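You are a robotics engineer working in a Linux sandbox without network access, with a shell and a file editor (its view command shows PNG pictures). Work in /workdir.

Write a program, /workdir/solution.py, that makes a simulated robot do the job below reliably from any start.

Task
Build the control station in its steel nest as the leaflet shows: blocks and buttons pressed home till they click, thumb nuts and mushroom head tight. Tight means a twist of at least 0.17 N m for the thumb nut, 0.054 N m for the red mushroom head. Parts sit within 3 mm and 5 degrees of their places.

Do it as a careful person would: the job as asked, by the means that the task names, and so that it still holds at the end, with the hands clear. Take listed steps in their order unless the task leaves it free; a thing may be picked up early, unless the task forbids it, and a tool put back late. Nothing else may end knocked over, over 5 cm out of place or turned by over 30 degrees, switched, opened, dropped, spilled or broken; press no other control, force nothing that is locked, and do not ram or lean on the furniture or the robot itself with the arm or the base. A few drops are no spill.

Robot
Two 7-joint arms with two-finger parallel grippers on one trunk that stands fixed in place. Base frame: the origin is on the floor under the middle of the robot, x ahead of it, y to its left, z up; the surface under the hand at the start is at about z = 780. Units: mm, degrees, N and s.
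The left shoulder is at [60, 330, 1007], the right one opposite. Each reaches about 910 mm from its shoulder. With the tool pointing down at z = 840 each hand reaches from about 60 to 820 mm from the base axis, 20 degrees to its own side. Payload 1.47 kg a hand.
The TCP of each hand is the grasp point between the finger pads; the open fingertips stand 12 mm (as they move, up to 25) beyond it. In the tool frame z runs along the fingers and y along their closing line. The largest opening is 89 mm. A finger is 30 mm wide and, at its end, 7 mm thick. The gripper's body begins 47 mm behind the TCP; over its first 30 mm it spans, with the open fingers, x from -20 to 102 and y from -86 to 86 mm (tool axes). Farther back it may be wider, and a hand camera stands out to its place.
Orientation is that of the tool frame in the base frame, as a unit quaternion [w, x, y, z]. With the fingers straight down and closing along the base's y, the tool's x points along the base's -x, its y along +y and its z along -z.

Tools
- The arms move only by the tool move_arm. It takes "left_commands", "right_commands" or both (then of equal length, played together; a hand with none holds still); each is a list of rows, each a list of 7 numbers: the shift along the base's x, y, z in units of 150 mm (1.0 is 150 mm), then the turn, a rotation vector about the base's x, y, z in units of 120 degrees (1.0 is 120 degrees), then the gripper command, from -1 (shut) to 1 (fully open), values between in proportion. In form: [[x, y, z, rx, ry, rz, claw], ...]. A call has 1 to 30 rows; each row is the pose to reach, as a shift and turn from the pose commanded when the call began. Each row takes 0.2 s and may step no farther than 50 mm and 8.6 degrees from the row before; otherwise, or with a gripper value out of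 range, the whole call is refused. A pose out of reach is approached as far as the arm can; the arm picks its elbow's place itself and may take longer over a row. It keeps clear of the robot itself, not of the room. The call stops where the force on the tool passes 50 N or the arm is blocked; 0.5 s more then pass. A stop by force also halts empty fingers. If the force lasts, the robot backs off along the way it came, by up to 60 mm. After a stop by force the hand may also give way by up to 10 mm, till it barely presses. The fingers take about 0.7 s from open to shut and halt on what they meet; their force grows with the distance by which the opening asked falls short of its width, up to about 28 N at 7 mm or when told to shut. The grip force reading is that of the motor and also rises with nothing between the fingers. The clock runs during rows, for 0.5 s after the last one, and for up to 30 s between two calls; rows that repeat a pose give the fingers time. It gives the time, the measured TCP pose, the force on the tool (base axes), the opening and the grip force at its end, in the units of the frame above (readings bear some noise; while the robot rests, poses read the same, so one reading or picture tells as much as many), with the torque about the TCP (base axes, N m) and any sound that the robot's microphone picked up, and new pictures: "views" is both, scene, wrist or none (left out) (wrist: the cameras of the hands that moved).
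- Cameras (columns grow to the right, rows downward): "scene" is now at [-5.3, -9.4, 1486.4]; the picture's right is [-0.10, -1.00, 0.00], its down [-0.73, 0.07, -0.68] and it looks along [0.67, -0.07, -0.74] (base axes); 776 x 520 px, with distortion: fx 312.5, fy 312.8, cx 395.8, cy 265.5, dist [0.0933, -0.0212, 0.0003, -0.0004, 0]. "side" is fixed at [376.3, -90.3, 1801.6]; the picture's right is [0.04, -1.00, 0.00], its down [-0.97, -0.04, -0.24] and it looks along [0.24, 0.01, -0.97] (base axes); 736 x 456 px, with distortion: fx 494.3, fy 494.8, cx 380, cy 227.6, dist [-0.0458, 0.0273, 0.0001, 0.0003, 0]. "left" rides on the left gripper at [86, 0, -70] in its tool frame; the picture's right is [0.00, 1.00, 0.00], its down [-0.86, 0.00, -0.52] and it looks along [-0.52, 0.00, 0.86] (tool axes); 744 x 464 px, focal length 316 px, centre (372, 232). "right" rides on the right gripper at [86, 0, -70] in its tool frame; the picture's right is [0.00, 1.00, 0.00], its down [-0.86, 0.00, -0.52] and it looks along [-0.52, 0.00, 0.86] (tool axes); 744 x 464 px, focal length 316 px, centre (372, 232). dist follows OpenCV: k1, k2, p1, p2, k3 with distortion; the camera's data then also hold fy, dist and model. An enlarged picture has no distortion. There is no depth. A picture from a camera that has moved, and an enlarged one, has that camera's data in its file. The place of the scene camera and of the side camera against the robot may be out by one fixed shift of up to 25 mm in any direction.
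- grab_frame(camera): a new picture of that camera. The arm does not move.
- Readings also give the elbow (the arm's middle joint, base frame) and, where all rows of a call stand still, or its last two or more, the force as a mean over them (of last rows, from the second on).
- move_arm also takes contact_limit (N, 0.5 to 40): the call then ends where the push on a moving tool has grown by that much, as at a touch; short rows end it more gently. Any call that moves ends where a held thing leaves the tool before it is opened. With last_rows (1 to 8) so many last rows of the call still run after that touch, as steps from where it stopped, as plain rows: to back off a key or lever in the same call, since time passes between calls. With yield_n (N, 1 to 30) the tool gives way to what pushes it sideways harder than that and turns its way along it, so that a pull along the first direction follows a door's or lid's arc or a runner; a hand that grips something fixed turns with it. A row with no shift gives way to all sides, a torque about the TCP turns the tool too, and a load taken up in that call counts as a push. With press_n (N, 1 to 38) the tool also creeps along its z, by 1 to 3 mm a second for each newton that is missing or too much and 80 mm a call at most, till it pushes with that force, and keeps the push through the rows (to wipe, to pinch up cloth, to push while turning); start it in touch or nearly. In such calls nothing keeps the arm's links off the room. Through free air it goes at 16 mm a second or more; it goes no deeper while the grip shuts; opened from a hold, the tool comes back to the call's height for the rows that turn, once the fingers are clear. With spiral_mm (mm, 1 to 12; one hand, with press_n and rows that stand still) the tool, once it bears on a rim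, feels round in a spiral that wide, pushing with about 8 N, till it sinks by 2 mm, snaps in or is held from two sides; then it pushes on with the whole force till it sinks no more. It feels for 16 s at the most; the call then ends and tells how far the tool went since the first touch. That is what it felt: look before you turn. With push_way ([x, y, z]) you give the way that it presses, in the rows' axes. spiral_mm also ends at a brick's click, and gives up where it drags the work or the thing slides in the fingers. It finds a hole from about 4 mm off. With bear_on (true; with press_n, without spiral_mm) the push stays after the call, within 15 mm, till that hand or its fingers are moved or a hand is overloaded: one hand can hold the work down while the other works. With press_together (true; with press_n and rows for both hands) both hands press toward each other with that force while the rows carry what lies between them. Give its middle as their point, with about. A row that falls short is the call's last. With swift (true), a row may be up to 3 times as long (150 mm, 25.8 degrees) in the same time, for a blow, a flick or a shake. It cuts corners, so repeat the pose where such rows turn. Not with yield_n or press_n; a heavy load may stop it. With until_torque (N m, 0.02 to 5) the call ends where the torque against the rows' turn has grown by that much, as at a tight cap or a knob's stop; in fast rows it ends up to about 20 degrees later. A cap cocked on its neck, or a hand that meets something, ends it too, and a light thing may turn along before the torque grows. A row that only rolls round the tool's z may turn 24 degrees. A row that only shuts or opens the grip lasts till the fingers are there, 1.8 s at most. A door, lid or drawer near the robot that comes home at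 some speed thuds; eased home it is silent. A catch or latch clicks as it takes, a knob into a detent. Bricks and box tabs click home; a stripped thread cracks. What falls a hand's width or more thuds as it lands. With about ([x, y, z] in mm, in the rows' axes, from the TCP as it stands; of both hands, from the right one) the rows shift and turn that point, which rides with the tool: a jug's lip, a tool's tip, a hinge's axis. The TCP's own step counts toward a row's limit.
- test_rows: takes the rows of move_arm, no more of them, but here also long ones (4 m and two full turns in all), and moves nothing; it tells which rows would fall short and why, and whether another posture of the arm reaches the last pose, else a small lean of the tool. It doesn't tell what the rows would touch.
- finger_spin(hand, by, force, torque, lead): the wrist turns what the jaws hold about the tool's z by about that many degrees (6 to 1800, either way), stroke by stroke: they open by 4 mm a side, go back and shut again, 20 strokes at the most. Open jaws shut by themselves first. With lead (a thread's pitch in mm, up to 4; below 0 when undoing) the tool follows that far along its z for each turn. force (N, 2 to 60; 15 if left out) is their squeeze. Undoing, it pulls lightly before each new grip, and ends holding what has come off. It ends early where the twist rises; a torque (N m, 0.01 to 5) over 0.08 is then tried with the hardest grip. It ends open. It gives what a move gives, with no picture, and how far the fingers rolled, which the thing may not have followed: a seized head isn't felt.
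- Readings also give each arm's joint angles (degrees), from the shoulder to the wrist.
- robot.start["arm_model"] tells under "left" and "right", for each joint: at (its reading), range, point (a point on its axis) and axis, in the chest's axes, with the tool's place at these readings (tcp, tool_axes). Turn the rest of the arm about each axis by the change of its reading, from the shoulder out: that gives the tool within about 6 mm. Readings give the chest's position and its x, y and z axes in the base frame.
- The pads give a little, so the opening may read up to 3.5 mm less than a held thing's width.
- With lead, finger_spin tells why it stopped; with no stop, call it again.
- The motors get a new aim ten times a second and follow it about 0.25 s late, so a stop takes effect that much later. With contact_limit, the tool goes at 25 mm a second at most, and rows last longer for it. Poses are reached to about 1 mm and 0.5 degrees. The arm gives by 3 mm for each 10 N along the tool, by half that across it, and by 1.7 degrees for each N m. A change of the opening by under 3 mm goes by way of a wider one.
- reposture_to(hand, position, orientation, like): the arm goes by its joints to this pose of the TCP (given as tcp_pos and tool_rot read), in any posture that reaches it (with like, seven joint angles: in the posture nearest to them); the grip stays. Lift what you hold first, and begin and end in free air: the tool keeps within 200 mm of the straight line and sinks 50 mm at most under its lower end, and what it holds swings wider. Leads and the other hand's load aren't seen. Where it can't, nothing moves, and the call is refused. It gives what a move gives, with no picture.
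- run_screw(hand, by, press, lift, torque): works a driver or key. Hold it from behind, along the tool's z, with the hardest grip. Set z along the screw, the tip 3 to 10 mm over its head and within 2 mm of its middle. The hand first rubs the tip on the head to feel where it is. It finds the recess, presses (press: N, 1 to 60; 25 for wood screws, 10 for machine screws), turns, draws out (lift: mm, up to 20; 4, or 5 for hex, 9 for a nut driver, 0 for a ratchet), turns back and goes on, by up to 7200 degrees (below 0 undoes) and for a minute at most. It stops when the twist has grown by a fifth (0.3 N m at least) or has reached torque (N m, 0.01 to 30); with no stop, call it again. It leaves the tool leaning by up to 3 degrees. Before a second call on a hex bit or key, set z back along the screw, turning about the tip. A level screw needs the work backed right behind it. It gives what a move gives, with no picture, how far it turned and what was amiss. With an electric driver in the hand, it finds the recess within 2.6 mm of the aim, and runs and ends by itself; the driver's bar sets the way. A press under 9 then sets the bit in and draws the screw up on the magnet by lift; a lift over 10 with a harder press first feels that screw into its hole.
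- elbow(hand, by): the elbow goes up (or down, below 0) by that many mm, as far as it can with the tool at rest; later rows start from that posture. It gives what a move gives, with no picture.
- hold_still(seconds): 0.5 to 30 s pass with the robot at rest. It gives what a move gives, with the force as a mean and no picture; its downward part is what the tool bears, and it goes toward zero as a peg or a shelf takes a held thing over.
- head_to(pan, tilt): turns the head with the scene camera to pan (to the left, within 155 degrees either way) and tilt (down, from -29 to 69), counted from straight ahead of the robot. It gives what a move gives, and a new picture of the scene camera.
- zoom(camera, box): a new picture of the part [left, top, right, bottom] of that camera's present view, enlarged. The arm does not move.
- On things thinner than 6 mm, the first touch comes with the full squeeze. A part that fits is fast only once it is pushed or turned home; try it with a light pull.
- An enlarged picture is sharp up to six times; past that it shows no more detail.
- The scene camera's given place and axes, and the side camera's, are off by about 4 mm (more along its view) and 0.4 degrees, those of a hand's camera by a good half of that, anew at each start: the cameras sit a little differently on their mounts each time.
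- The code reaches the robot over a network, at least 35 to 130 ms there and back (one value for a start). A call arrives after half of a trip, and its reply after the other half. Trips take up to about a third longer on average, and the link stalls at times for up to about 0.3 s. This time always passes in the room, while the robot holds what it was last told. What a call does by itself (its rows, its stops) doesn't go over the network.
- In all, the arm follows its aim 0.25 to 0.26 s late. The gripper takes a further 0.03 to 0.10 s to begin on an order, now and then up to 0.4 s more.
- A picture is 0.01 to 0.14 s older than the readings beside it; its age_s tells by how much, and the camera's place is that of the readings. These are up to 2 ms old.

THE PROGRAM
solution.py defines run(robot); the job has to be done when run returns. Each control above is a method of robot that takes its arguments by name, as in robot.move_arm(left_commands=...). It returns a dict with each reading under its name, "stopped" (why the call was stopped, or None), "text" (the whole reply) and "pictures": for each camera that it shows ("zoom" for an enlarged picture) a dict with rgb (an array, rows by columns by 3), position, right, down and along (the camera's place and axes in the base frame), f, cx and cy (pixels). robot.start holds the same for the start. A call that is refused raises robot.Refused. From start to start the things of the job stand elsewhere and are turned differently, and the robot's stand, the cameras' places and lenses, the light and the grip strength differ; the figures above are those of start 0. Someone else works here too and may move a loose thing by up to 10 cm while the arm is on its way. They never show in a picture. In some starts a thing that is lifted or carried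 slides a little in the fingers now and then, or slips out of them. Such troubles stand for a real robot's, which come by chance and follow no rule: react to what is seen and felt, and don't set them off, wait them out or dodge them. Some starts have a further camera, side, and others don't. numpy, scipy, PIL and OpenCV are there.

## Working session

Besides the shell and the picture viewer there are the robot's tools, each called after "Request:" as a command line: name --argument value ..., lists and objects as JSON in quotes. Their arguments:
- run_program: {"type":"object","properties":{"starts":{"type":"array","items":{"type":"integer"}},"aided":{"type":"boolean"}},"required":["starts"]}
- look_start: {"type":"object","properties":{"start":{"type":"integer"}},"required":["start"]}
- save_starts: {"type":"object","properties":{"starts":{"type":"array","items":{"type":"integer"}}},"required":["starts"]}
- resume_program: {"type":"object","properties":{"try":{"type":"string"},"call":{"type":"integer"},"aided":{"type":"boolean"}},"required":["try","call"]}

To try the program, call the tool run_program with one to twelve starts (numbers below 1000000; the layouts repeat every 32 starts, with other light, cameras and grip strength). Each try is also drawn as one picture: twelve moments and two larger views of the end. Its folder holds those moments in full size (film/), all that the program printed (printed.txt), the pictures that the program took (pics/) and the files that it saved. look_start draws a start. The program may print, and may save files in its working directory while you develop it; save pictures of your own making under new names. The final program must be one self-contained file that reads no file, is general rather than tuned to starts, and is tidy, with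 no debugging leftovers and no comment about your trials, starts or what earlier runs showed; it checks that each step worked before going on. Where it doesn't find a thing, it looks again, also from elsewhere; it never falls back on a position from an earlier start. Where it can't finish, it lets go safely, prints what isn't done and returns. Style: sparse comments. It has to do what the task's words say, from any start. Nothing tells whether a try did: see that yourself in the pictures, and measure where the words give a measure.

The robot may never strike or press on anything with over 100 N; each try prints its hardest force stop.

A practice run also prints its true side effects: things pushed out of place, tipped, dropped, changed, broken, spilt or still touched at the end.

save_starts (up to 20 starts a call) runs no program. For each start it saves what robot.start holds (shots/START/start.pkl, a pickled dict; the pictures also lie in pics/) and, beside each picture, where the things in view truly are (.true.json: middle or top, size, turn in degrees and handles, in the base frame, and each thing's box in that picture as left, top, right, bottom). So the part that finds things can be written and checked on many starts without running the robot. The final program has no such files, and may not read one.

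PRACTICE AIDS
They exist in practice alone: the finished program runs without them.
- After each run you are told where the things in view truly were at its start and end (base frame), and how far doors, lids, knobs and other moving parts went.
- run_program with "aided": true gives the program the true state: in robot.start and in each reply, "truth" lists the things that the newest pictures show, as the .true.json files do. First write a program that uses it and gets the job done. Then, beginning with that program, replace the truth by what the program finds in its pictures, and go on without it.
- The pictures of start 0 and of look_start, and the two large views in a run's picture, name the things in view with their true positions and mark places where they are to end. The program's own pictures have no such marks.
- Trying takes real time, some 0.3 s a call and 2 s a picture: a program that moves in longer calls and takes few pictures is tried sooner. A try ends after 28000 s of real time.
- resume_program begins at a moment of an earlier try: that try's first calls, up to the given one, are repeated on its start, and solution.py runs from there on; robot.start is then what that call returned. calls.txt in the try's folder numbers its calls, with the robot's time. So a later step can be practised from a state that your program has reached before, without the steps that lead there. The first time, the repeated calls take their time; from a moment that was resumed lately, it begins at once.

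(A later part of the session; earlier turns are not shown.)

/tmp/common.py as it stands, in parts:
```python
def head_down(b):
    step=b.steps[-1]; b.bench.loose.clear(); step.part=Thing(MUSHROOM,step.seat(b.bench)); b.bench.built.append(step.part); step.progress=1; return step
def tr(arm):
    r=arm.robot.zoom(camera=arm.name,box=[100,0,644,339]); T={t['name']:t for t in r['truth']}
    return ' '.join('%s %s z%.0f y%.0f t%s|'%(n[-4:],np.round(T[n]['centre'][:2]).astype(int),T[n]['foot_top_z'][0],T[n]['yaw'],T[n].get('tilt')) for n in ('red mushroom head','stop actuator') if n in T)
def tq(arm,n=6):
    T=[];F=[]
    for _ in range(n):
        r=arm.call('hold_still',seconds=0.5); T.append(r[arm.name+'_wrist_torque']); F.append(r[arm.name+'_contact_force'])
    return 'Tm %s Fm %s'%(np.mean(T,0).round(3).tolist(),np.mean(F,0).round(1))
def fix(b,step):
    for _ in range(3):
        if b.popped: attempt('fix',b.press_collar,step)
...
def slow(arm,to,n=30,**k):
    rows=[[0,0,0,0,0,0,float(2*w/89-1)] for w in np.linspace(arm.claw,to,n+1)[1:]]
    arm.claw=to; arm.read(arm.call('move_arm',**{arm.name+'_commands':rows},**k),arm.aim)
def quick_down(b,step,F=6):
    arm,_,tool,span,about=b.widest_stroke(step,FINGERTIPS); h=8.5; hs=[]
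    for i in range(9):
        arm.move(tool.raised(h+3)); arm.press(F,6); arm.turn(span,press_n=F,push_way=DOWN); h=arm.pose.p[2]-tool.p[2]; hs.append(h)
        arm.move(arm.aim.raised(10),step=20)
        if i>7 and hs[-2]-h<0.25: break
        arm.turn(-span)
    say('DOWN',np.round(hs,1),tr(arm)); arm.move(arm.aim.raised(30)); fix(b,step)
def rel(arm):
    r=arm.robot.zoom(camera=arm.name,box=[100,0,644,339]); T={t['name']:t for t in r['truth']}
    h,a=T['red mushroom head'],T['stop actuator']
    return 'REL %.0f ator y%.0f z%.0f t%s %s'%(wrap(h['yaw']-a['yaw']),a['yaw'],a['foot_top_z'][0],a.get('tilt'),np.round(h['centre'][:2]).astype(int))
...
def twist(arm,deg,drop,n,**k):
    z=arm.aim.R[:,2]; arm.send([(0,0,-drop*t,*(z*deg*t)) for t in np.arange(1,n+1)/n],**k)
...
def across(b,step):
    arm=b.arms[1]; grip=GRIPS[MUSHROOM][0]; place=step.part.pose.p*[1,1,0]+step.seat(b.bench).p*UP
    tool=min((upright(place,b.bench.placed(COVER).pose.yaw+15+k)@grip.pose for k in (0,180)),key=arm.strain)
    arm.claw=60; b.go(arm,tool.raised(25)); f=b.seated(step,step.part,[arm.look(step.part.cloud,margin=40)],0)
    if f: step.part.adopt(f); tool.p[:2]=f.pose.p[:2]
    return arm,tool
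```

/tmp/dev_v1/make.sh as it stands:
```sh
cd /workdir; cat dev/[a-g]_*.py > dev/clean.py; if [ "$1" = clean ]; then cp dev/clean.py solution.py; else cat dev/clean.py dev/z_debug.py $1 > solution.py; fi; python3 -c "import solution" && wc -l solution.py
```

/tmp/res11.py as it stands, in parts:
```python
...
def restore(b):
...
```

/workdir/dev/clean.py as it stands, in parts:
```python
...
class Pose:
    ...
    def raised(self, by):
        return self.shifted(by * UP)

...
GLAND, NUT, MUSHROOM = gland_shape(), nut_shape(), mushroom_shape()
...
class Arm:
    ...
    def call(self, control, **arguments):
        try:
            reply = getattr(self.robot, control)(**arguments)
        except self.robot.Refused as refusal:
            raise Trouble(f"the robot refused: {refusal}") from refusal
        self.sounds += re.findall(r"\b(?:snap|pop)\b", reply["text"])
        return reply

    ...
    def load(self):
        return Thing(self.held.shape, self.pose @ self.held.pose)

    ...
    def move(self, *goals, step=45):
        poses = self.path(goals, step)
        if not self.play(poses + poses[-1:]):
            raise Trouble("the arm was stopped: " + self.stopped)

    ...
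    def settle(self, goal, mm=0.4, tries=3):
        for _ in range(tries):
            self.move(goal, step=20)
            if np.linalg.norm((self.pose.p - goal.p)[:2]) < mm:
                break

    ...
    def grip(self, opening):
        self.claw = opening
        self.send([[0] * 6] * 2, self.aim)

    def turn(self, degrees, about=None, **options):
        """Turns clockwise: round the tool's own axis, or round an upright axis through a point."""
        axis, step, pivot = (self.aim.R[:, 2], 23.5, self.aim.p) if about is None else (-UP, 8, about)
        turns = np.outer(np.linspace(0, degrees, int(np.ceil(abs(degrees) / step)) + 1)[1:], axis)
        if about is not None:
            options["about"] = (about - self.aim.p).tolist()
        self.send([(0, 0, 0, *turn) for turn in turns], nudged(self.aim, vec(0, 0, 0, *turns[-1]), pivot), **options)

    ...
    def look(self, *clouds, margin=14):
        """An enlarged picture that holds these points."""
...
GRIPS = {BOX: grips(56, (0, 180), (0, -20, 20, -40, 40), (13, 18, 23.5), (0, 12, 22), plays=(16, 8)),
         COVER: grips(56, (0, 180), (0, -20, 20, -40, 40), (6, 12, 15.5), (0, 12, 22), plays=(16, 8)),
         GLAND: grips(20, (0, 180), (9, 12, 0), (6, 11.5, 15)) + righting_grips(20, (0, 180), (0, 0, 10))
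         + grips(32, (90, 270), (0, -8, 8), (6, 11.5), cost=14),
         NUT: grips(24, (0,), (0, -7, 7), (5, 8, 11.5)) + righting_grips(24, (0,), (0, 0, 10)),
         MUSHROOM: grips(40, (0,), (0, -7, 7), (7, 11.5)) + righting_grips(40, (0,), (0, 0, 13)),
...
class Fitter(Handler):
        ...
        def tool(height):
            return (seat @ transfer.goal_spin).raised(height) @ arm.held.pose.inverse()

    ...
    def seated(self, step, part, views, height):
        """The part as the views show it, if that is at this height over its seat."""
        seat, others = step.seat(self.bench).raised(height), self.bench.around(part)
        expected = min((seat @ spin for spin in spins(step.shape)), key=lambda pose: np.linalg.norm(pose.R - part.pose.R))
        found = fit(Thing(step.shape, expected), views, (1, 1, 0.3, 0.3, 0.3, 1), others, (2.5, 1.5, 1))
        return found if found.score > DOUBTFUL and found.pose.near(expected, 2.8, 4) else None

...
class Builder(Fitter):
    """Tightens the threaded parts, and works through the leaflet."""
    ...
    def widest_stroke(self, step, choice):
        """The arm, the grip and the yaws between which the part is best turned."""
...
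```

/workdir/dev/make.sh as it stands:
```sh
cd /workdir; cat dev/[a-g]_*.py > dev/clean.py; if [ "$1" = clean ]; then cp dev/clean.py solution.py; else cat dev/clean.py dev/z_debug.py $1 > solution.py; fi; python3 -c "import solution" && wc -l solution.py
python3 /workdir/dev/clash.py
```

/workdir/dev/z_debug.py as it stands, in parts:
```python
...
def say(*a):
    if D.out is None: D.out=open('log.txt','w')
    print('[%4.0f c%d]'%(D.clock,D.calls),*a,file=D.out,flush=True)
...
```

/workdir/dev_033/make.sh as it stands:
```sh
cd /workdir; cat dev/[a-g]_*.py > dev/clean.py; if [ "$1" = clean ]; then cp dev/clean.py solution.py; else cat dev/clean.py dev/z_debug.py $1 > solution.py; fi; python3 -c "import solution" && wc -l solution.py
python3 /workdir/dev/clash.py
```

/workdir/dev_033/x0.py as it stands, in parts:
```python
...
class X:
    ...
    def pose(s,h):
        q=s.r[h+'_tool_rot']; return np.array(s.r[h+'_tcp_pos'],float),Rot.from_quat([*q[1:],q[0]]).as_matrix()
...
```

```bash
cd /workdir; grep "DOWN\|TRY\|CLOSED\|TWIST\|MORE\|BACK\|OPEN\|TROUBLE" runs/051_start11/log.txt | cut -c1-170
```

```text
[ 972 c46] DOWN [ 6.2  5.3  4.1  3.2  2.1  1.3  0.2 -0.3 -0.3] head [452 167] z860 y-130 t0| ator [452 167] z832 y147 t0|
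[1020 c73] TRY 0 {} [ 0.7 -0.9  1.1] REL 84 ator y142 z832 t0 [453 166]
[1029 c76]    CLOSED False [-0.4  0.1  0.4] w 40.1 Tm [-0.02, 0.015, -0.015] Fm [-1.4 -0.1  0.4]
[1032 c78]    TWIST 0.06 False did 10.0 True [-0.03  0.   -0.03] [-0.9 -0.3  0.5] REL 83 ator y141 z832 t0 [453 166]
[1034 c80]    MORE False [-0.01  0.02  0.04] [ 1.  -0.3  0.2] REL 81 ator y138 z832 t0 [453 166]
[1036 c82]    BACK False [ 0.   -0.01 -0.05] [ 0.1  0.  -0.6] REL 81 ator y142 z832 t0 [452 166]
[1037 c84]    OPEN False REL 81 ator y142 z832 t0 [452 166]
[1046 c93] TRY 1 {'yield_n': 1} [-0.  -0.1  1. ] REL 81 ator y142 z832 t0 [452 166]
[1055 c96]    CLOSED False [ 0.1  0.  -0.1] w 39.9 Tm [-0.01, 0.005, 0.015] Fm [0.2 0.  0.2]
[1056 c98]    TWIST 0.06 False did 0.6 True [ 0.02  0.01 -0.08] [ 0.3  0.  -0.9] REL 81 ator y141 z832 t0 [452 166]
[1057 c100]    MORE False [0.01 0.03 0.08] [-0.9 -1.6 -0.3] REL 81 ator y138 z832 t0 [452 166]
[1060 c102]    BACK False [ 0.   -0.04 -0.05] [-0.2 -0.4 -2. ] REL 85 ator y143 z833 t0 [452 165]
[1062 c104]    OPEN False REL 85 ator y143 z832 t0 [452 166]
[1071 c113] TRY 2 {} [ 0.4 -0.6  0.1] REL 85 ator y143 z832 t0 [452 166]
[1080 c116]    CLOSED False [-0.4  0.1  0.3] w 40.1 Tm [-0.005, 0.015, -0.01] Fm [-0.8  0.4  0.8]
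[1087 c118]    TWIST 0.08 False did 23.3 True [ 0.   -0.02 -0.02] [0.1 0.  0.1] REL 82 ator y132 z832 t0 [452 166]
[1088 c120]    MORE False [ 0.02 -0.02  0.04] [ 0.2  0.  -1.1] REL 78 ator y128 z832 t0 [452 166]
[1092 c122]    BACK False [-0.01  0.05 -0.02] [-0.1  0.7 -0.8] REL 78 ator y135 z832 t0 [452 167]
[1094 c124]    OPEN False REL 78 ator y135 z832 t0 [452 167]
[1101 c132] TRY 3 {'yield_n': 1} [-0.1 -0.2  0.2] REL 78 ator y135 z832 t0 [452 167]
[1111 c135]    CLOSED False [ 0.1 -0.1  0. ] w 39.3 Tm [0.01, 0.005, -0.015] Fm [-0.3 -0.   0.1]
[1114 c137]    TWIST 0.08 False did 9.4 True [-0.01 -0.02 -0.04] [ 0.2 -0.6  0.2] REL 77 ator y132 z832 t0 [451 166]
[1116 c139]    MORE False [-0.03  0.04 -0.01] [0.7 0.2 0. ] REL 78 ator y127 z832 t0 [451 166]
[1118 c141]    BACK False [ 0.    0.03 -0.02] [ 0.  -1.6  2.1] REL 85 ator y134 z832 t0 [451 166]
[1120 c143]    OPEN False REL 85 ator y134 z832 t0 [452 166]
[1129 c152] TRY 4 {} [-0.2 -0.6  0.8] REL 85 ator y134 z832 t0 [452 166]
[1138 c155]    CLOSED False [ 0.1 -0.3 -0.1] w 39.5 Tm [-0.005, 0.01, 0.005] Fm [ 0.6 -0.1  0.4]
[1146 c157]    TWIST 0.1 False did 36.0 False [-0.01 -0.05  0.06] [-0.7 -0.1 -0.2] REL 83 ator y120 z832 t0 [452 166]
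[1148 c159]    MORE False [-0.01  0.03  0.08] [-0.3 -0.4  0.1] REL 82 ator y118 z832 t0 [452 166]
[1150 c161]    BACK False [ 0.07 -0.03 -0.05] [-0.8  2.4  2.1] REL 96 ator y121 z832 t0 [452 167]
[1151 c163]    OPEN False REL 96 ator y121 z832 t0 [452 166]
[1160 c172] TRY 5 {'yield_n': 1} [-0.3 -0.5  2. ] REL 96 ator y121 z832 t0 [452 166]
[1170 c175]    CLOSED False [0.1 0.  0.1] w 39.6 Tm [-0.01, 0.005, -0.02] Fm [-0.2 -0.2 -0.2]
[1178 c177]    TWIST 0.1 False did 36.2 False [0.   0.03 0.06] [-1.1  1.3 -0.5] REL 86 ator y115 z832 t0 [452 166]
[1179 c179]    MORE False [0.03 0.05 0.1 ] [-1.4  1.3  1.1] REL 84 ator y113 z832 t0 [452 166]
[1182 c181]    BACK False [ 0.02  0.01 -0.06] [ 0.  -0.4  0.7] REL 84 ator y117 z832 t0 [452 165]
[1183 c183]    OPEN False REL 84 ator y117 z832 t0 [452 165]
[1192 c192] TRY 6 {} [-0.4 -0.1  1.5] REL 84 ator y117 z832 t0 [452 165]
[1201 c195]    CLOSED False [0.3 0.  0.1] w 39.6 Tm [0.025, -0.005, 0.015] Fm [ 0.2 -0.4  0.8]
[1202 c197]    TWIST 0.07 False did 0.9 True [ 0.01 -0.01 -0.03] [0.3 0.1 0.2] REL 84 ator y116 z832 t0 [452 165]
[1204 c199]    MORE False [0.03 0.   0.08] [ 0.4 -0.1  0.6] REL 82 ator y113 z832 t0 [452 165]
[1206 c201]    BACK False [ 0.01  0.06 -0.03] [-2.1  0.6  0.3] REL 82 ator y116 z832 t0 [452 165]
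[1208 c203]    OPEN False REL 82 ator y116 z832 t0 [452 165]
[1216 c212] TRY 7 {'yield_n': 1} [ 0.3 -0.3  0.8] REL 82 ator y116 z832 t0 [452 165]
[1225 c215]    CLOSED False [-0.1  0.6  0.2] w 39.7 Tm [-0.02, 0.01, 0.005] Fm [-1.   0.   0.5]
[1226 c217]    TWIST 0.07 False did 0.9 True [ 0.    0.03 -0.01] [-0.9 -0.3  0.1] REL 81 ator y116 z832 t0 [452 165]
[1228 c219]    MORE False [0.01 0.03 0.06] [0.  0.8 0.1] REL 78 ator y112 z832 t0 [452 165]
[1230 c221]    BACK False [ 0.01  0.01 -0.08] [ 0.8  1.2 -1.4] REL 81 ator y119 z832 t0 [452 165]
[1231 c223]    OPEN False REL 81 ator y119 z832 t0 [452 165]
[1240 c232] TRY 8 {} [-0.1 -0.1  0.7] REL 81 ator y119 z832 t0 [452 165]
[1249 c235]    CLOSED False [0.  0.  0.1] w 39.4 Tm [0.01, 0.01, 0.01] Fm [ 0.6  0.2 -0.4]
[1250 c237]    TWIST 0.06 False did 0.6 True [ 0.   -0.02 -0.03] [-0.4  0.4  0.5] REL 79 ator y119 z832 t0 [452 165]
[1252 c239]    MORE False [-0.03  0.01  0.06] [-1.2  0.2  0.5] REL 76 ator y115 z832 t0 [452 165]
[1254 c241]    BACK False [ 0.01  0.02 -0.04] [-0.2  0.8  0.5] REL 79 ator y122 z832 t0 [452 165]
[1255 c243]    OPEN False REL 79 ator y122 z832 t0 [452 165]
[1264 c252] TRY 9 {'yield_n': 1} [ 0.1 -0.3  1.2] REL 79 ator y122 z832 t0 [452 165]
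[1273 c255]    CLOSED False [0.1 0.5 0.3] w 39.6 Tm [0.005, 0.005, -0.01] Fm [-0.4  0.2 -0.3]
[1274 c257]    TWIST 0.06 False did 0.9 True [ 0.03  0.01 -0.07] [-0.3  1.2 -0.3] REL 78 ator y121 z832 t0 [452 165]
[1276 c259]    MORE False [-0.02  0.    0.04] [-1.   0.5 -1.1] REL 75 ator y117 z832 t0 [452 165]
[1278 c261]    BACK False [ 0.    0.02 -0.03] [-0.3  0.8  1.2] REL 78 ator y124 z832 t0 [452 165]
[1279 c263]    OPEN False REL 77 ator y124 z832 t0 [452 165]
```

```bash
cd /workdir; python3 - <<'E'
import pickle,numpy as np
for s in (11,8,10,12):
    log,*_=pickle.load(open(f'runs/033_start{s}/views.pkl','rb'))
    last=None; out=[]
    for e in log:
        T={t['name']:t for t in e['truth']}
        h,a=T.get('red mushroom head'),T.get('stop actuator')
        if h and a and a['centre'][2]>845 and np.linalg.norm(np.array(h['centre'][:2])-a['centre'][:2])<40:
            s_='%d:z%d/%d rel%d a%d'%(e['clock'],h['foot_top_z'][0],a['foot_top_z'][0],(h['yaw']-a['yaw']+180)%360-180,a['yaw'])
            if s_.split(':')[1]!=last: out.append(s_); last=s_.split(':')[1]
    print(s,' | '.join(out))
E
```

```text
11 861:z877/832 rel71 a97 | 872:z868/832 rel71 a97 | 1016:z868/833 rel115 a89 | 1133:z868/833 rel115 a-59 | 1262:z868/833 rel115 a137 | 1379:z868/833 rel115 a-25 | 1493:z868/833 rel115 a173 | 1607:z868/833 rel115 a4 | 1732:z868/833 rel114 a-131 | 1843:z868/833 rel114 a69 | 1958:z868/833 rel114 a-74 | 2078:z868/833 rel115 a128 | 2191:z868/833 rel115 a-42 | 2304:z868/833 rel115 a163 | 2428:z868/833 rel115 a-3
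8 853:z878/832 rel81 a-53 | 864:z868/832 rel81 a-53 | 1000:z864/833 rel109 a-53 | 1112:z864/833 rel109 a-165 | 1225:z864/833 rel108 a70 | 1318:z864/833 rel109 a-53 | 1430:z864/833 rel108 a134 | 1539:z864/833 rel109 a-27 | 1831:z864/833 rel109 a164 | 2102:z864/833 rel108 a69 | 2375:z864/833 rel109 a-106 | 2493:z864/833 rel108 a79 | 2602:z864/833 rel108 a-87 | 2713:z864/833 rel109 a100
10 901:z879/832 rel-108 a140 | 910:z868/832 rel-108 a140 | 1056:z866/833 rel-133 a-129 | 1174:z866/833 rel-132 a78 | 1295:z866/833 rel-133 a-81 | 1411:z866/833 rel-133 a111 | 1520:z866/833 rel-132 a-60 | 1635:z866/833 rel-132 a-167 | 1924:z866/833 rel-133 a38 | 2202:z866/833 rel-132 a-74 | 2407:z866/833 rel-132 a138 | 2525:z866/833 rel-133 a-1 | 2635:z866/833 rel-132 a-168 | 2748:z866/833 rel-133 a28 | 3034:z866/833 rel-133 a-84
12 869:z877/832 rel-40 a-95 | 878:z868/832 rel-41 a-95 | 1019:z866/833 rel-120 a19 | 1129:z866/833 rel-120 a-131 | 1244:z866/833 rel-120 a65 | 1357:z866/833 rel-120 a-12 | 1482:z866/833 rel-120 a-175 | 1592:z866/833 rel-120 a23 | 1707:z866/833 rel-121 a-144 | 1827:z866/833 rel-120 a78 | 1938:z866/833 rel-120 a-66 | 2048:z866/833 rel-120 a128 | 2171:z866/833 rel-121 a-48 | 2282:z866/833 rel-121 a139 | 2393:z866/833 rel-120 a-26
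```

```bash
cd /workdir; cat > /tmp/x.py <<'E'
def _build(b):
    restore(b); step=head_down(b); quick_down(b,step)
    for i in range(12):
        fix(b,step); arm,tool=across(b,step)
        arm.grip(45); arm.settle(tool.raised(1),0.3,4); p0=arm.pose.p
        claw,deg,n=((38,30,2),(36.5,30,2),(36.5,30,6),(35,23,1))[i%4]
        say('TRY',i,claw,deg,n,(arm.pose.p-tool.p).round(1),rel(arm))
        slow(arm,claw,yield_n=1); say('   CLOSED',b.popped,(arm.pose.p-p0).round(1),'w',arm.width,tq(arm,2))
        if not b.popped:
            twist(arm,deg,0,n); say('   TWIST',b.popped,arm.torque,arm.force,rel(arm))
        if not b.popped:
            twist(arm,12,0,1); say('   MORE',b.popped,arm.torque,arm.force,rel(arm))
        twist(arm,-23,0,1); say('   BACK',b.popped,arm.torque,arm.force,rel(arm))
        arm.grip(48); say('   OPEN',b.popped,rel(arm)); arm.move(arm.aim.raised(30),step=20)
Builder.build=_build
E
sh dev/make.sh "/tmp/res11.py /tmp/common.py /tmp/x.py"
```

```text
2079 solution.py
twice: ['run']
undefined: set()
```

Request:
resume_program --try "033_start11" --call 550 --aided true

```text
start 11: the program ran to its end; ended at 1322 s after 322 calls; force stops 0; side effects: none; picture: runs/052_start11/film.png
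truly, at the start (base frame, mm): steel nest middle [434.0, 127.0, 789.0], turned 66.0 degrees; station box middle [490.0, 415.0, 817.0], turned -90.0 degrees; cable gland middle [653.0, 407.0, 794.0], turned 2.0 degrees; cable gland middle [743.0, 40.0, 790.0], turned 38.0 degrees; station cover middle [580.0, 415.0, 795.0], turned -90.0 degrees; green contact block middle [509.0, -109.0, 801.0], turned 161.0 degrees; blue lamp block middle [640.0, -90.0, 801.0], turned -68.0 degrees; red contact block middle [659.0, 96.0, 797.0], turned -144.0 degrees; thumb nut middle [601.0, 221.0, 788.0], turned 60.0 degrees; thumb nut middle [648.0, 152.0, 788.0], turned 124.0 degrees; green run button middle [558.0, -240.0, 797.0], turned 0.0 degrees; blue pilot lens middle [662.0, 36.0, 794.0], turned 76.0 degrees; stop actuator middle [585.0, 59.0, 799.0], turned 76.0 degrees; red mushroom head middle [465.0, -185.0, 795.0], turned 117.0 degrees; button tray middle [558.0, -155.0, 787.0], turned -90.0 degrees; orange wooden block middle [478.0, -375.0, 802.0], turned -8.0 degrees
truly, at the end (base frame, mm): steel nest middle [434.0, 127.0, 789.0], turned 66.0 degrees; station box middle [434.0, 126.0, 823.0], turned 66.0 degrees; cable gland middle [477.0, 222.0, 810.0], turned 66.0 degrees; cable gland middle [393.0, 31.0, 810.0], turned -114.0 degrees; station cover middle [435.0, 127.0, 831.0], turned 66.0 degrees; thumb nut middle [467.0, 199.0, 850.0], turned 28.0 degrees; thumb nut middle [402.0, 53.0, 850.0], turned 82.0 degrees; green run button middle [418.0, 89.0, 845.0], turned 37.0 degrees; blue pilot lens middle [435.0, 127.0, 847.0], turned 21.0 degrees; stop actuator middle [452.0, 165.0, 851.0], turned 88.0 degrees; red mushroom head middle [452.0, 165.0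, 871.0], turned -178.0 degrees; yellow wooden block middle [475.0, -444.0, 802.0], turned 3.0 degrees; orange wooden block middle [478.0, -375.0, 802.0], turned -8.0 degrees; white wooden block middle [542.0, -373.0, 802.0], turned 4.0 degrees; green wooden block middle [555.0, -424.0, 802.0], turned -5.0 degrees; block tray middle [556.0, -410.0, 793.0], turned -1.0 degrees
Not done: mushroom head
```

```bash
cd /workdir; grep "DOWN\|TRY\|CLOSED\|TWIST\|MORE\|BACK\|OPEN\|TROUBLE" runs/052_start11/log.txt | cut -c1-170
```

```text
[ 972 c46] DOWN [ 6.3  5.1  4.2  3.4  2.1  1.2  0.3 -0.2 -0.2] head [452 167] z860 y-143 t0| ator [452 167] z832 y131 t0|
[1015 c71] TRY 0 38 30 2 [-0.3 -0.4  2.4] REL 85 ator y133 z832 t0 [453 166]
[1024 c74]    CLOSED False [-0.3  0.2  0. ] w 39.6 Tm [0.015, -0.02, 0.0] Fm [-0.4  0.5 -0.4]
[1026 c76]    TWIST True [-0.01 -0.01  0.05] [-0.1 -0.4  1.1] REL 73 ator y124 z832 t0 [452 167]
[1026 c78]    BACK True [-0.01  0.07  0.02] [-0.2  0.   0. ] REL 72 ator y148 z832 t0 [452 167]
[1028 c80]    OPEN True REL 72 ator y148 z832 t0 [452 167]
[1076 c108] TRY 1 36.5 30 2 [-0.5  1.5  0.9] REL 72 ator y144 z832 t0 [452 166]
[1085 c111]    CLOSED False [ 0.   0.2 -0.5] w 39.7 Tm [-0.02, 0.0, -0.005] Fm [ 0.3 -0.5  0.5]
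[1086 c113]    TWIST False [-0.01  0.    0.06] [ 1.  -1.   0.1] REL 72 ator y140 z832 t0 [452 166]
[1087 c115]    MORE False [-0.06  0.02  0.05] [ 1.6 -1.4  0.6] REL 73 ator y137 z832 t0 [452 167]
[1088 c117]    BACK False [ 0.04  0.   -0.02] [-0.4 -0.7 -0.5] REL 93 ator y139 z832 t0 [452 167]
[1089 c119]    OPEN False REL 93 ator y139 z832 t0 [452 167]
[1098 c128] TRY 2 36.5 30 6 [-0.2 -0.5  1. ] REL 93 ator y139 z832 t0 [452 167]
[1108 c131]    CLOSED False [ 0.2 -0.1  0. ] w 39.9 Tm [-0.025, 0.03, -0.02] Fm [-0.2 -0.2 -0.4]
[1110 c133]    TWIST False [ 0.   -0.03  0.06] [ 0.8  1.4 -0.9] REL 72 ator y132 z832 t0 [452 166]
[1111 c135]    MORE False [-0.02 -0.03  0.04] [1.  0.  0.6] REL 73 ator y128 z832 t0 [452 166]
[1112 c137]    BACK False [ 0.    0.   -0.05] [-0.1  0.6  0.2] REL 94 ator y130 z832 t0 [452 166]
[1113 c139]    OPEN False REL 94 ator y130 z832 t0 [452 166]
[1122 c148] TRY 3 35 23 1 [0.5 0.3 0.3] REL 94 ator y130 z832 t0 [452 166]
[1131 c151]    CLOSED False [ 0.1 -0.1  0.2] w 39.9 Tm [0.0, 0.005, -0.015] Fm [ 0.   0.2 -0.2]
[1132 c153]    TWIST False [-0.02 -0.05 -0.01] [ 1.1 -0.1 -0.4] REL 73 ator y128 z832 t0 [452 166]
[1133 c155]    MORE False [ 0.   -0.02  0.04] [ 1.4 -1.  -0.8] REL 72 ator y124 z832 t0 [452 166]
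[1134 c157]    BACK False [-0.01  0.04 -0.05] [-0.8  0.3  0.2] REL 94 ator y125 z832 t0 [452 166]
[1135 c159]    OPEN False REL 94 ator y125 z832 t0 [452 166]
[1144 c168] TRY 4 38 30 2 [ 0.3 -0.6  0.5] REL 94 ator y125 z832 t0 [452 166]
[1153 c171]    CLOSED False [0.  0.  0.1] w 39.8 Tm [0.01, -0.01, 0.0] Fm [ 0.4 -0.6 -0.4]
[1154 c173]    TWIST False [-0.03 -0.03  0.06] [-0.4  1.7 -0.4] REL 73 ator y124 z832 t0 [452 166]
[1155 c175]    MORE False [0.01 0.02 0.05] [-1.1  1.4 -0.3] REL 73 ator y122 z832 t0 [452 165]
[1156 c177]    BACK False [0.02 0.03 0.01] [-1.2  0.7 -0.2] REL 86 ator y124 z832 t0 [452 165]
[1157 c179]    OPEN False REL 86 ator y124 z832 t0 [452 165]
[1166 c188] TRY 5 36.5 30 2 [1.  1.2 1. ] REL 86 ator y124 z832 t0 [452 165]
[1175 c191]    CLOSED False [-0.8 -0.2  0.1] w 39.8 Tm [-0.015, 0.08, 0.015] Fm [ 0.2  0.7 -0.8]
[1176 c193]    TWIST False [ 0.01  0.02 -0.01] [-1.1 -0.4  0.9] REL 72 ator y120 z832 t0 [452 166]
[1177 c195]    MORE False [0.   0.   0.06] [-0.3 -0.4  0.6] REL 72 ator y118 z832 t0 [452 166]
[1178 c197]    BACK False [ 0.03  0.01 -0.01] [-0.4 -0.2  0.4] REL 93 ator y119 z832 t0 [452 166]
[1179 c199]    OPEN False REL 93 ator y119 z832 t0 [452 166]
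[1188 c208] TRY 6 36.5 30 6 [ 0.8 -0.4  1.9] REL 93 ator y119 z832 t0 [452 166]
[1197 c211]    CLOSED False [-0.5  0.3  0.2] w 39.8 Tm [0.005, 0.005, -0.025] Fm [-0.1 -0.2  0.2]
[1199 c213]    TWIST False [0.05 0.07 0.04] [-0.6  1.4 -0.1] REL 73 ator y114 z832 t0 [452 166]
[1200 c215]    MORE False [0.05 0.07 0.07] [-3.1 -0.2  1.1] REL 72 ator y111 z832 t1 [453 166]
[1201 c217]    BACK False [-0.01  0.02 -0.02] [-1.   0.6 -0.3] REL 94 ator y112 z832 t1 [453 165]
[1202 c219]    OPEN False REL 94 ator y112 z832 t0 [452 166]
[1211 c228] TRY 7 35 23 1 [ 0.4 -0.1  0.7] REL 94 ator y112 z832 t0 [452 166]
[1221 c231]    CLOSED False [-0.3  0.1  0.2] w 40.0 Tm [0.005, 0.005, 0.0] Fm [-0.4  0.3 -0.5]
[1222 c233]    TWIST False [-0.06 -0.04  0.05] [ 0.  -0.8  0.8] REL 73 ator y110 z832 t0 [452 166]
[1222 c235]    MORE False [0.02 0.03 0.04] [-0.1  0.2  0.1] REL 72 ator y107 z832 t0 [452 166]
[1223 c237]    BACK False [ 0.    0.03 -0.04] [-1.5 -0.2 -0.1] REL 93 ator y109 z832 t0 [453 166]
[1225 c239]    OPEN False REL 93 ator y109 z832 t0 [453 166]
[1233 c248] TRY 8 38 30 2 [1.5 0.4 0.1] REL 93 ator y109 z832 t0 [453 166]
[1243 c251]    CLOSED False [-1.7 -0.1  0.4] w 39.9 Tm [-0.015, 0.0, 0.0] Fm [-0.  -0.2 -0.4]
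[1244 c253]    TWIST False [-0.01 -0.02  0.04] [ 0.3 -1.1 -0.3] REL 72 ator y106 z832 t0 [452 166]
[1245 c255]    MORE False [0.02 0.01 0.06] [-0.9  0.2  0.5] REL 72 ator y104 z832 t0 [452 166]
[1246 c257]    BACK False [ 0.    0.02 -0.07] [0.9 0.5 0.3] REL 92 ator y105 z832 t0 [452 166]
[1247 c259]    OPEN False REL 92 ator y105 z832 t0 [452 166]
[1256 c268] TRY 9 36.5 30 2 [-0.5 -0.5  1.2] REL 92 ator y105 z832 t0 [452 166]
[1265 c271]    CLOSED False [0.2 0.3 0. ] w 39.7 Tm [0.02, 0.0, 0.01] Fm [-0.3  0.3  0.2]
[1266 c273]    TWIST False [0.   0.04 0.05] [-0.1  0.1  0.3] REL 72 ator y102 z832 t0 [452 166]
[1267 c275]    MORE False [0.01 0.01 0.05] [-0.5  0.8  0.1] REL 72 ator y99 z832 t0 [452 166]
[1268 c277]    BACK False [ 0.01  0.01 -0.02] [-0.2  1.2  0. ] REL 94 ator y100 z832 t0 [452 166]
[1269 c279]    OPEN False REL 94 ator y100 z832 t0 [452 166]
[1278 c288] TRY 10 36.5 30 6 [ 0.8 -0.4  1.2] REL 94 ator y100 z832 t0 [452 166]
[1287 c291]    CLOSED False [-0.6  0.9 -0.3] w 39.6 Tm [0.015, -0.03, -0.01] Fm [-0.2 -0.1 -0.1]
[1289 c293]    TWIST False [0.02 0.06 0.06] [-2.2 -1.  -0.4] REL 72 ator y95 z832 t0 [452 165]
[1290 c295]    MORE False [ 0.02 -0.03  0.02] [0.7 1.4 0. ] REL 73 ator y91 z832 t1 [453 165]
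[1291 c297]    BACK False [-0.03 -0.02 -0.02] [-1.3  0.4 -0.3] REL 93 ator y93 z832 t0 [452 165]
[1292 c299]    OPEN False REL 93 ator y93 z832 t0 [452 165]
[1301 c308] TRY 11 35 23 1 [-0.5  0.8  1. ] REL 93 ator y93 z832 t0 [452 165]
[1310 c311]    CLOSED False [ 0.1 -0.6  0.4] w 39.6 Tm [-0.01, 0.035, -0.01] Fm [ 0.9  0.2 -0.7]
[1311 c313]    TWIST False [0.01 0.   0.1 ] [-1.1  0.5  0. ] REL 72 ator y91 z832 t0 [452 165]
[1312 c315]    MORE False [0.   0.06 0.04] [-1.8 -0.5  0.2] REL 72 ator y87 z832 t0 [452 166]
[1313 c317]    BACK False [ 0.06  0.01 -0.02] [-0.1  2.  -0.5] REL 94 ator y88 z832 t0 [452 165]
[1314 c319]    OPEN False REL 94 ator y88 z832 t0 [452 165]
```

```bash
cd /workdir; cat > /tmp/x.py <<'E'
def gf(arm): return 'G %s'%arm.call('hold_still',seconds=0.5)[arm.name+'_grip_force']
def _build(b):
    restore(b); step=head_down(b); quick_down(b,step)
    for i in range(7):
        fix(b,step); arm,tool=across(b,step)
        arm.grip(45); arm.settle(tool.raised(1),0.3,4); p0=arm.pose.p
        claw=(36.5,33,30,25,0,0,28)[i]
        say('TRY',i,claw,(arm.pose.p-tool.p).round(1),rel(arm))
        slow(arm,max(claw,33),yield_n=1); say('   CLOSED',b.popped,(arm.pose.p-p0).round(1),'w',arm.width,gf(arm))
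        if claw<33: slow(arm,claw,10,yield_n=1); say('   CLOSED',b.popped,(arm.pose.p-p0).round(1),'w',arm.width,gf(arm))
        for d in (23,8,8,8):
            if not b.popped:
                twist(arm,d,0,1); say('   TWIST',d,b.popped,arm.torque,arm.force,'w',arm.width,rel(arm))
        say('   MORE',gf(arm))
        twist(arm,-23,0,1); say('   BACK',b.popped,arm.torque,arm.force,rel(arm))
        arm.grip(48); say('   OPEN',b.popped,rel(arm)); arm.move(arm.aim.raised(30),step=20)
Builder.build=_build
E
sh dev/make.sh "/tmp/res11.py /tmp/common.py /tmp/x.py"
```

```text
2081 solution.py
twice: ['run']
undefined: set()
```

Request:
resume_program --try "033_start11" --call 550 --aided true

```text
start 11: the program ran to its end; ended at 1398 s after 327 calls; force stops 0; side effects: none; picture: runs/053_start11/film.png
truly, at the start (base frame, mm): steel nest middle [434.0, 127.0, 789.0], turned 66.0 degrees; station box middle [490.0, 415.0, 817.0], turned -90.0 degrees; cable gland middle [653.0, 407.0, 794.0], turned 2.0 degrees; cable gland middle [743.0, 40.0, 790.0], turned 38.0 degrees; station cover middle [580.0, 415.0, 795.0], turned -90.0 degrees; green contact block middle [509.0, -109.0, 801.0], turned 161.0 degrees; blue lamp block middle [640.0, -90.0, 801.0], turned -68.0 degrees; red contact block middle [659.0, 96.0, 797.0], turned -144.0 degrees; thumb nut middle [601.0, 221.0, 788.0], turned 60.0 degrees; thumb nut middle [648.0, 152.0, 788.0], turned 124.0 degrees; green run button middle [558.0, -240.0, 797.0], turned 0.0 degrees; blue pilot lens middle [662.0, 36.0, 794.0], turned 76.0 degrees; stop actuator middle [585.0, 59.0, 799.0], turned 76.0 degrees; red mushroom head middle [465.0, -185.0, 795.0], turned 117.0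 degrees; button tray middle [558.0, -155.0, 787.0], turned -90.0 degrees; orange wooden block middle [478.0, -375.0, 802.0], turned -8.0 degrees
truly, at the end (base frame, mm): steel nest middle [434.0, 127.0, 789.0], turned 66.0 degrees; station box middle [434.0, 127.0, 823.0], turned 66.0 degrees; cable gland middle [476.0, 223.0, 810.0], turned 66.0 degrees; cable gland middle [392.0, 32.0, 810.0], turned -114.0 degrees; station cover middle [435.0, 128.0, 831.0], turned 66.0 degrees; thumb nut middle [467.0, 200.0, 850.0], turned 28.0 degrees; thumb nut middle [402.0, 54.0, 850.0], turned 82.0 degrees; green run button middle [418.0, 90.0, 845.0], turned 37.0 degrees; blue pilot lens middle [435.0, 128.0, 847.0], turned 21.0 degrees; stop actuator middle [452.0, 166.0, 851.0], turned 48.0 degrees; red mushroom head middle [452.0, 166.0, 871.0], turned 142.0 degrees; yellow wooden block middle [475.0, -444.0, 802.0], turned 3.0 degrees; orange wooden block middle [478.0, -375.0, 802.0], turned -8.0 degrees; white wooden block middle [542.0, -373.0, 802.0], turned 4.0 degrees; green wooden block middle [555.0, -424.0, 802.0], turned -5.0 degrees; block tray middle [556.0, -410.0, 793.0], turned -1.0 degrees
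fix: something is in the way of the hand
fix: something is in the way of the hand
fix: something is in the way of the hand
Not done: mushroom head
```

```bash
cd /workdir; grep "DOWN\|TRY\|CLOSED\|TWIST\|MORE\|BACK\|OPEN\|TROUBLE" runs/053_start11/log.txt | cut -c1-170
```

```text
[ 972 c46] DOWN [ 6.4  5.4  4.4  3.3  2.5  1.2  0.2 -0.2 -0.3] head [453 166] z860 y144 t0| ator [453 166] z832 y58 t0|
[1019 c74] TRY 0 36.5 [-1.1 -0.7  0.9] REL 87 ator y58 z832 t0 [453 166]
[1028 c76]    CLOSED False [0.4 0.1 0.2] w 39.9 G 6.3
[1029 c78]    TWIST 23 False [0.   0.   0.04] [-1.5 -0.7  1.3] w 39.9 REL 72 ator y55 z832 t0 [452 166]
[1030 c80]    TWIST 8 False [0.01 0.04 0.04] [-1.4 -0.3  1.6] w 40.1 REL 72 ator y52 z832 t0 [452 166]
[1030 c82]    TWIST 8 False [0.   0.07 0.07] [-1.7 -1.3 -0.2] w 39.3 REL 73 ator y49 z832 t1 [453 166]
[1032 c84]    TWIST 8 False [ 0.   -0.03  0.05] [ 0.1  0.  -1. ] w 39.3 REL 72 ator y46 z833 t0 [452 166]
[1033 c85]    MORE G 7.1
[1034 c87]    BACK False [-0.02  0.03 -0.05] [-1.1 -1.  -0.7] REL 90 ator y48 z833 t0 [453 166]
[1036 c89]    OPEN False REL 90 ator y48 z832 t0 [453 166]
[1044 c97] TRY 1 33 [-0.2  0.   0.6] REL 90 ator y48 z832 t0 [453 166]
[1052 c99]    CLOSED False [0.1 0.  0.2] w 40.1 G 14.4
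[1053 c101]    TWIST 23 False [ 0.04 -0.01  0.05] [-0.4  2.5  0.1] w 39.4 REL 72 ator y45 z832 t0 [452 166]
[1054 c103]    TWIST 8 False [0.01 0.06 0.08] [-2.3 -1.3 -0.9] w 39.4 REL 73 ator y42 z832 t0 [453 166]
[1054 c105]    TWIST 8 False [0.04 0.01 0.04] [-1.1  0.3 -0.8] w 39.4 REL 72 ator y39 z832 t0 [453 166]
[1056 c107]    TWIST 8 False [0.06 0.04 0.06] [-0.7  1.3 -0.2] w 39.8 REL 72 ator y35 z832 t0 [453 166]
[1057 c108]    MORE G 12.4
[1058 c110]    BACK True [0.03 0.01 0.02] [-1.   0.4  1.2] REL 79 ator y51 z832 t1 [453 166]
[1059 c112]    OPEN True REL 79 ator y51 z832 t0 [453 166]
[1076 c119] TROUBLE something is in the way of the hand
[1118 c145] TRY 2 30 [-0.3  0.3  0.2] REL 80 ator y53 z832 t0 [452 166]
[1126 c147]    CLOSED False [ 0.   0.  -0.1] w 40.0 G 14.5
[1129 c149]    CLOSED False [ 0.   0.  -0.1] w 40.0 G 23.6
[1130 c151]    TWIST 23 True [ 0.07  0.02 -0.02] [-0.3  0.7  0.3] w 39.3 REL 73 ator y49 z832 t0 [452 165]
[1131 c152]    MORE G 22.4
[1132 c154]    BACK True [0.   0.07 0.  ] [-1.3 -0.4 -0.4] REL 72 ator y73 z832 t0 [453 166]
[1133 c156]    OPEN True REL 72 ator y73 z832 t0 [453 166]
[1182 c185] TRY 3 25 [-0.3 -0.2  0.6] REL 73 ator y72 z832 t0 [452 167]
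[1190 c187]    CLOSED False [ 0.   0.2 -0.1] w 39.6 G 14.1
[1194 c189]    CLOSED False [0.  0.2 0. ] w 39.6 G 23.4
[1195 c191]    TWIST 23 False [-0.02 -0.01  0.07] [ 0.9 -0.3  0. ] w 39.3 REL 72 ator y67 z832 t0 [452 166]
[1196 c193]    TWIST 8 False [ 0.01 -0.03  0.04] [2.2 0.7 0.5] w 39.7 REL 72 ator y62 z832 t0 [452 166]
[1197 c195]    TWIST 8 False [-0.04 -0.04  0.1 ] [ 0.5 -0.7  0.7] w 39.7 REL 72 ator y58 z832 t0 [452 166]
[1198 c197]    TWIST 8 False [-0.02 -0.05  0.07] [-0.2 -2.8  2. ] w 39.7 REL 73 ator y53 z832 t0 [452 166]
[1199 c198]    MORE G 23.8
[1200 c200]    BACK False [ 0.04 -0.05 -0.02] [ 0.6 -0.1  1.4] REL 93 ator y55 z832 t0 [452 166]
[1201 c202]    OPEN False REL 93 ator y55 z832 t0 [452 166]
[1208 c209] TRY 4 0 [-0.3 -0.1  0.9] REL 93 ator y55 z832 t0 [452 166]
[1216 c211]    CLOSED False [0.  0.  0.2] w 39.6 G 14.3
[1220 c213]    CLOSED False [0.  0.  0.2] w 39.6 G 23.3
[1220 c215]    TWIST 23 False [0.02 0.03 0.07] [-1.5  0.8  0.3] w 39.6 REL 72 ator y53 z832 t0 [452 166]
[1221 c217]    TWIST 8 True [0.03 0.07 0.  ] [-2.1 -0.3  0.2] w 39.9 REL 73 ator y48 z832 t0 [453 166]
[1222 c218]    MORE G 23.1
[1223 c220]    BACK True [ 0.02 -0.01  0.02] [ 0.2  1.7 -0.5] REL 72 ator y72 z832 t0 [453 166]
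[1225 c222]    OPEN True REL 73 ator y71 z832 t0 [453 166]
[1271 c251] TRY 5 0 [-0.3  0.7  1.6] REL 73 ator y76 z832 t0 [452 166]
[1280 c253]    CLOSED False [0.3 0.2 0.3] w 39.5 G 14.6
[1284 c255]    CLOSED False [0.3 0.2 0.3] w 39.5 G 23.0
[1285 c257]    TWIST 23 False [-0.03 -0.02  0.05] [ 1.8  0.5 -0.5] w 39.5 REL 72 ator y71 z832 t0 [452 166]
[1286 c259]    TWIST 8 False [-0.02  0.    0.09] [ 1.7 -2.  -0.4] w 40.1 REL 73 ator y66 z832 t0 [452 166]
[1287 c261]    TWIST 8 False [-0.03 -0.03  0.08] [ 2.  -1.8  0.6] w 40.1 REL 73 ator y62 z832 t0 [452 166]
[1288 c263]    TWIST 8 False [ 0.   -0.02  0.08] [1.2 0.1 0.1] w 39.5 REL 72 ator y59 z832 t0 [452 167]
[1289 c264]    MORE G 23.6
[1291 c266]    BACK True [ 0.09 -0.04 -0.02] [ 0.1  0.5 -0.3] REL 94 ator y60 z832 t0 [452 165]
[1292 c268]    OPEN True REL 94 ator y60 z832 t0 [452 165]
[1311 c275] TROUBLE something is in the way of the hand
[1330 c282] TROUBLE something is in the way of the hand
[1373 c308] TRY 6 28 [ 0.1  0.3 -0.6] REL 93 ator y64 z832 t0 [453 166]
[1381 c310]    CLOSED False [-0.3  0.   0.4] w 39.7 G 13.8
[1385 c312]    CLOSED False [-0.3  0.   0.4] w 39.7 G 23.8
[1386 c314]    TWIST 23 False [ 0.01 -0.02  0.05] [0.  0.2 0.2] w 39.7 REL 72 ator y62 z832 t0 [452 166]
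[1387 c316]    TWIST 8 False [0.04 0.   0.08] [0.4 0.  0.8] w 39.7 REL 72 ator y57 z832 t0 [452 166]
[1388 c318]    TWIST 8 False [0.02 0.03 0.05] [ 0.3  0.1 -0.2] w 39.7 REL 72 ator y52 z832 t0 [452 166]
[1389 c320]    TWIST 8 False [-0.04 -0.01  0.07] [-0.1 -0.3  0.8] w 39.7 REL 72 ator y47 z832 t0 [452 166]
[1390 c321]    MORE G 24.1
[1391 c323]    BACK False [0.01 0.   0.  ] [0.1 0.9 0.9] REL 94 ator y48 z832 t0 [452 166]
[1392 c325]    OPEN False REL 94 ator y48 z832 t0 [452 166]
```

```bash
cd /workdir; grep -n "DOUBTFUL\|^SURE\|CERTAIN" dev/c_vision.py dev/e_bench.py | head; cat > /tmp/x.py <<'E'
def _build(b):
    restore(b); step=head_down(b); h=8
    for i in range(14):
        fix(b,step)
        if i==0 or moved:
            arm,grip,tool,span,about=b.widest_stroke(step,GRIPS[MUSHROOM]); arm.grip(60)
            f=b.seated(step,step.part,[arm.look(step.part.cloud,margin=40)],h)
            if f: tool.p[:2]=f.pose.p[:2]
        arm.grip(45); arm.settle(tool.raised(h),0.4,2); p0=arm.pose.p
        n=(28,14,20)[i%3]
        say('TRY',i,n,span,(arm.pose.p-tool.p).round(1),rel(arm))
        slow(arm,38,15,yield_n=1); say('   CLOSED',b.popped,(arm.pose.p-p0).round(1),'w',arm.width)
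        y=arm.twist; twist(arm,min(span,280),0,n,yield_n=1); did=y-arm.twist
        say('   TWIST',b.popped,'did %.0f'%did,(arm.pose.p-tool.p).round(1),'tilt %.1f'%(180-arm.pose.tilt),arm.torque,arm.force,arm.stopped,tr(arm))
        tool.p[:2]=arm.pose.p[:2]; h=max(0,h-1)
        arm.grip(48); say('   OPEN',b.popped,rel(arm)); moved=b.popped
        if moved: arm.move(arm.aim.raised(30),step=20)
        else: arm.turn(-abs(did))
        if i==9: break
Builder.build=_build
E
sh dev/make.sh "/tmp/res11.py /tmp/common.py /tmp/x.py"
```

```text
dev/e_bench.py:8:CERTAIN, SURE, DOUBTFUL = 0.6, 0.42, 0.28
dev/e_bench.py:80:            certain = [other for other in found if other.score > CERTAIN]
dev/e_bench.py:88:        if thing.score < CERTAIN and any(thing.shape is other.shape and thing.meets(other) for other in self.refuted):
dev/e_bench.py:101:                if found.score > DOUBTFUL:
2084 solution.py
twice: ['run']
undefined: set()
```

Request:
resume_program --try "033_start11" --call 550 --aided true

```text
start 11: the program ran to its end; ended at 1403 s after 252 calls; force stops 0; side effects: none; picture: runs/054_start11/film.png
truly, at the start (base frame, mm): steel nest middle [434.0, 127.0, 789.0], turned 66.0 degrees; station box middle [490.0, 415.0, 817.0], turned -90.0 degrees; cable gland middle [653.0, 407.0, 794.0], turned 2.0 degrees; cable gland middle [743.0, 40.0, 790.0], turned 38.0 degrees; station cover middle [580.0, 415.0, 795.0], turned -90.0 degrees; green contact block middle [509.0, -109.0, 801.0], turned 161.0 degrees; blue lamp block middle [640.0, -90.0, 801.0], turned -68.0 degrees; red contact block middle [659.0, 96.0, 797.0], turned -144.0 degrees; thumb nut middle [601.0, 221.0, 788.0], turned 60.0 degrees; thumb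 nut middle [648.0, 152.0, 788.0], turned 124.0 degrees; green run button middle [558.0, -240.0, 797.0], turned 0.0 degrees; blue pilot lens middle [662.0, 36.0, 794.0], turned 76.0 degrees; stop actuator middle [585.0, 59.0, 799.0], turned 76.0 degrees; red mushroom head middle [465.0, -185.0, 795.0], turned 117.0 degrees; button tray middle [558.0, -155.0, 787.0], turned -90.0 degrees; orange wooden block middle [478.0, -375.0, 802.0], turned -8.0 degrees
truly, at the end (base frame, mm): steel nest middle [434.0, 127.0, 789.0], turned 66.0 degrees; station box middle [434.0, 126.0, 823.0], turned 66.0 degrees; cable gland middle [476.0, 222.0, 810.0], turned 66.0 degrees; cable gland middle [392.0, 31.0, 810.0], turned -114.0 degrees; station cover middle [435.0, 127.0, 831.0], turned 66.0 degrees; thumb nut middle [466.0, 200.0, 850.0], turned 28.0 degrees; thumb nut middle [402.0, 53.0, 850.0], turned 82.0 degrees; green run button middle [418.0, 89.0, 845.0], turned 37.0 degrees; blue pilot lens middle [435.0, 127.0, 847.0], turned 21.0 degrees; stop actuator middle [452.0, 165.0, 851.0], turned 0.0 degrees; red mushroom head middle [452.0, 165.0, 873.0], turned -102.0 degrees; yellow wooden block middle [475.0, -444.0, 802.0], turned 3.0 degrees; orange wooden block middle [478.0, -375.0, 802.0], turned -8.0 degrees; white wooden block middle [542.0, -373.0, 802.0], turned 4.0 degrees; green wooden block middle [555.0, -424.0, 802.0], turned -5.0 degrees; block tray middle [556.0, -410.0, 793.0], turned -1.0 degrees
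fix: the actuator did not click home again
Not done: mushroom head
```

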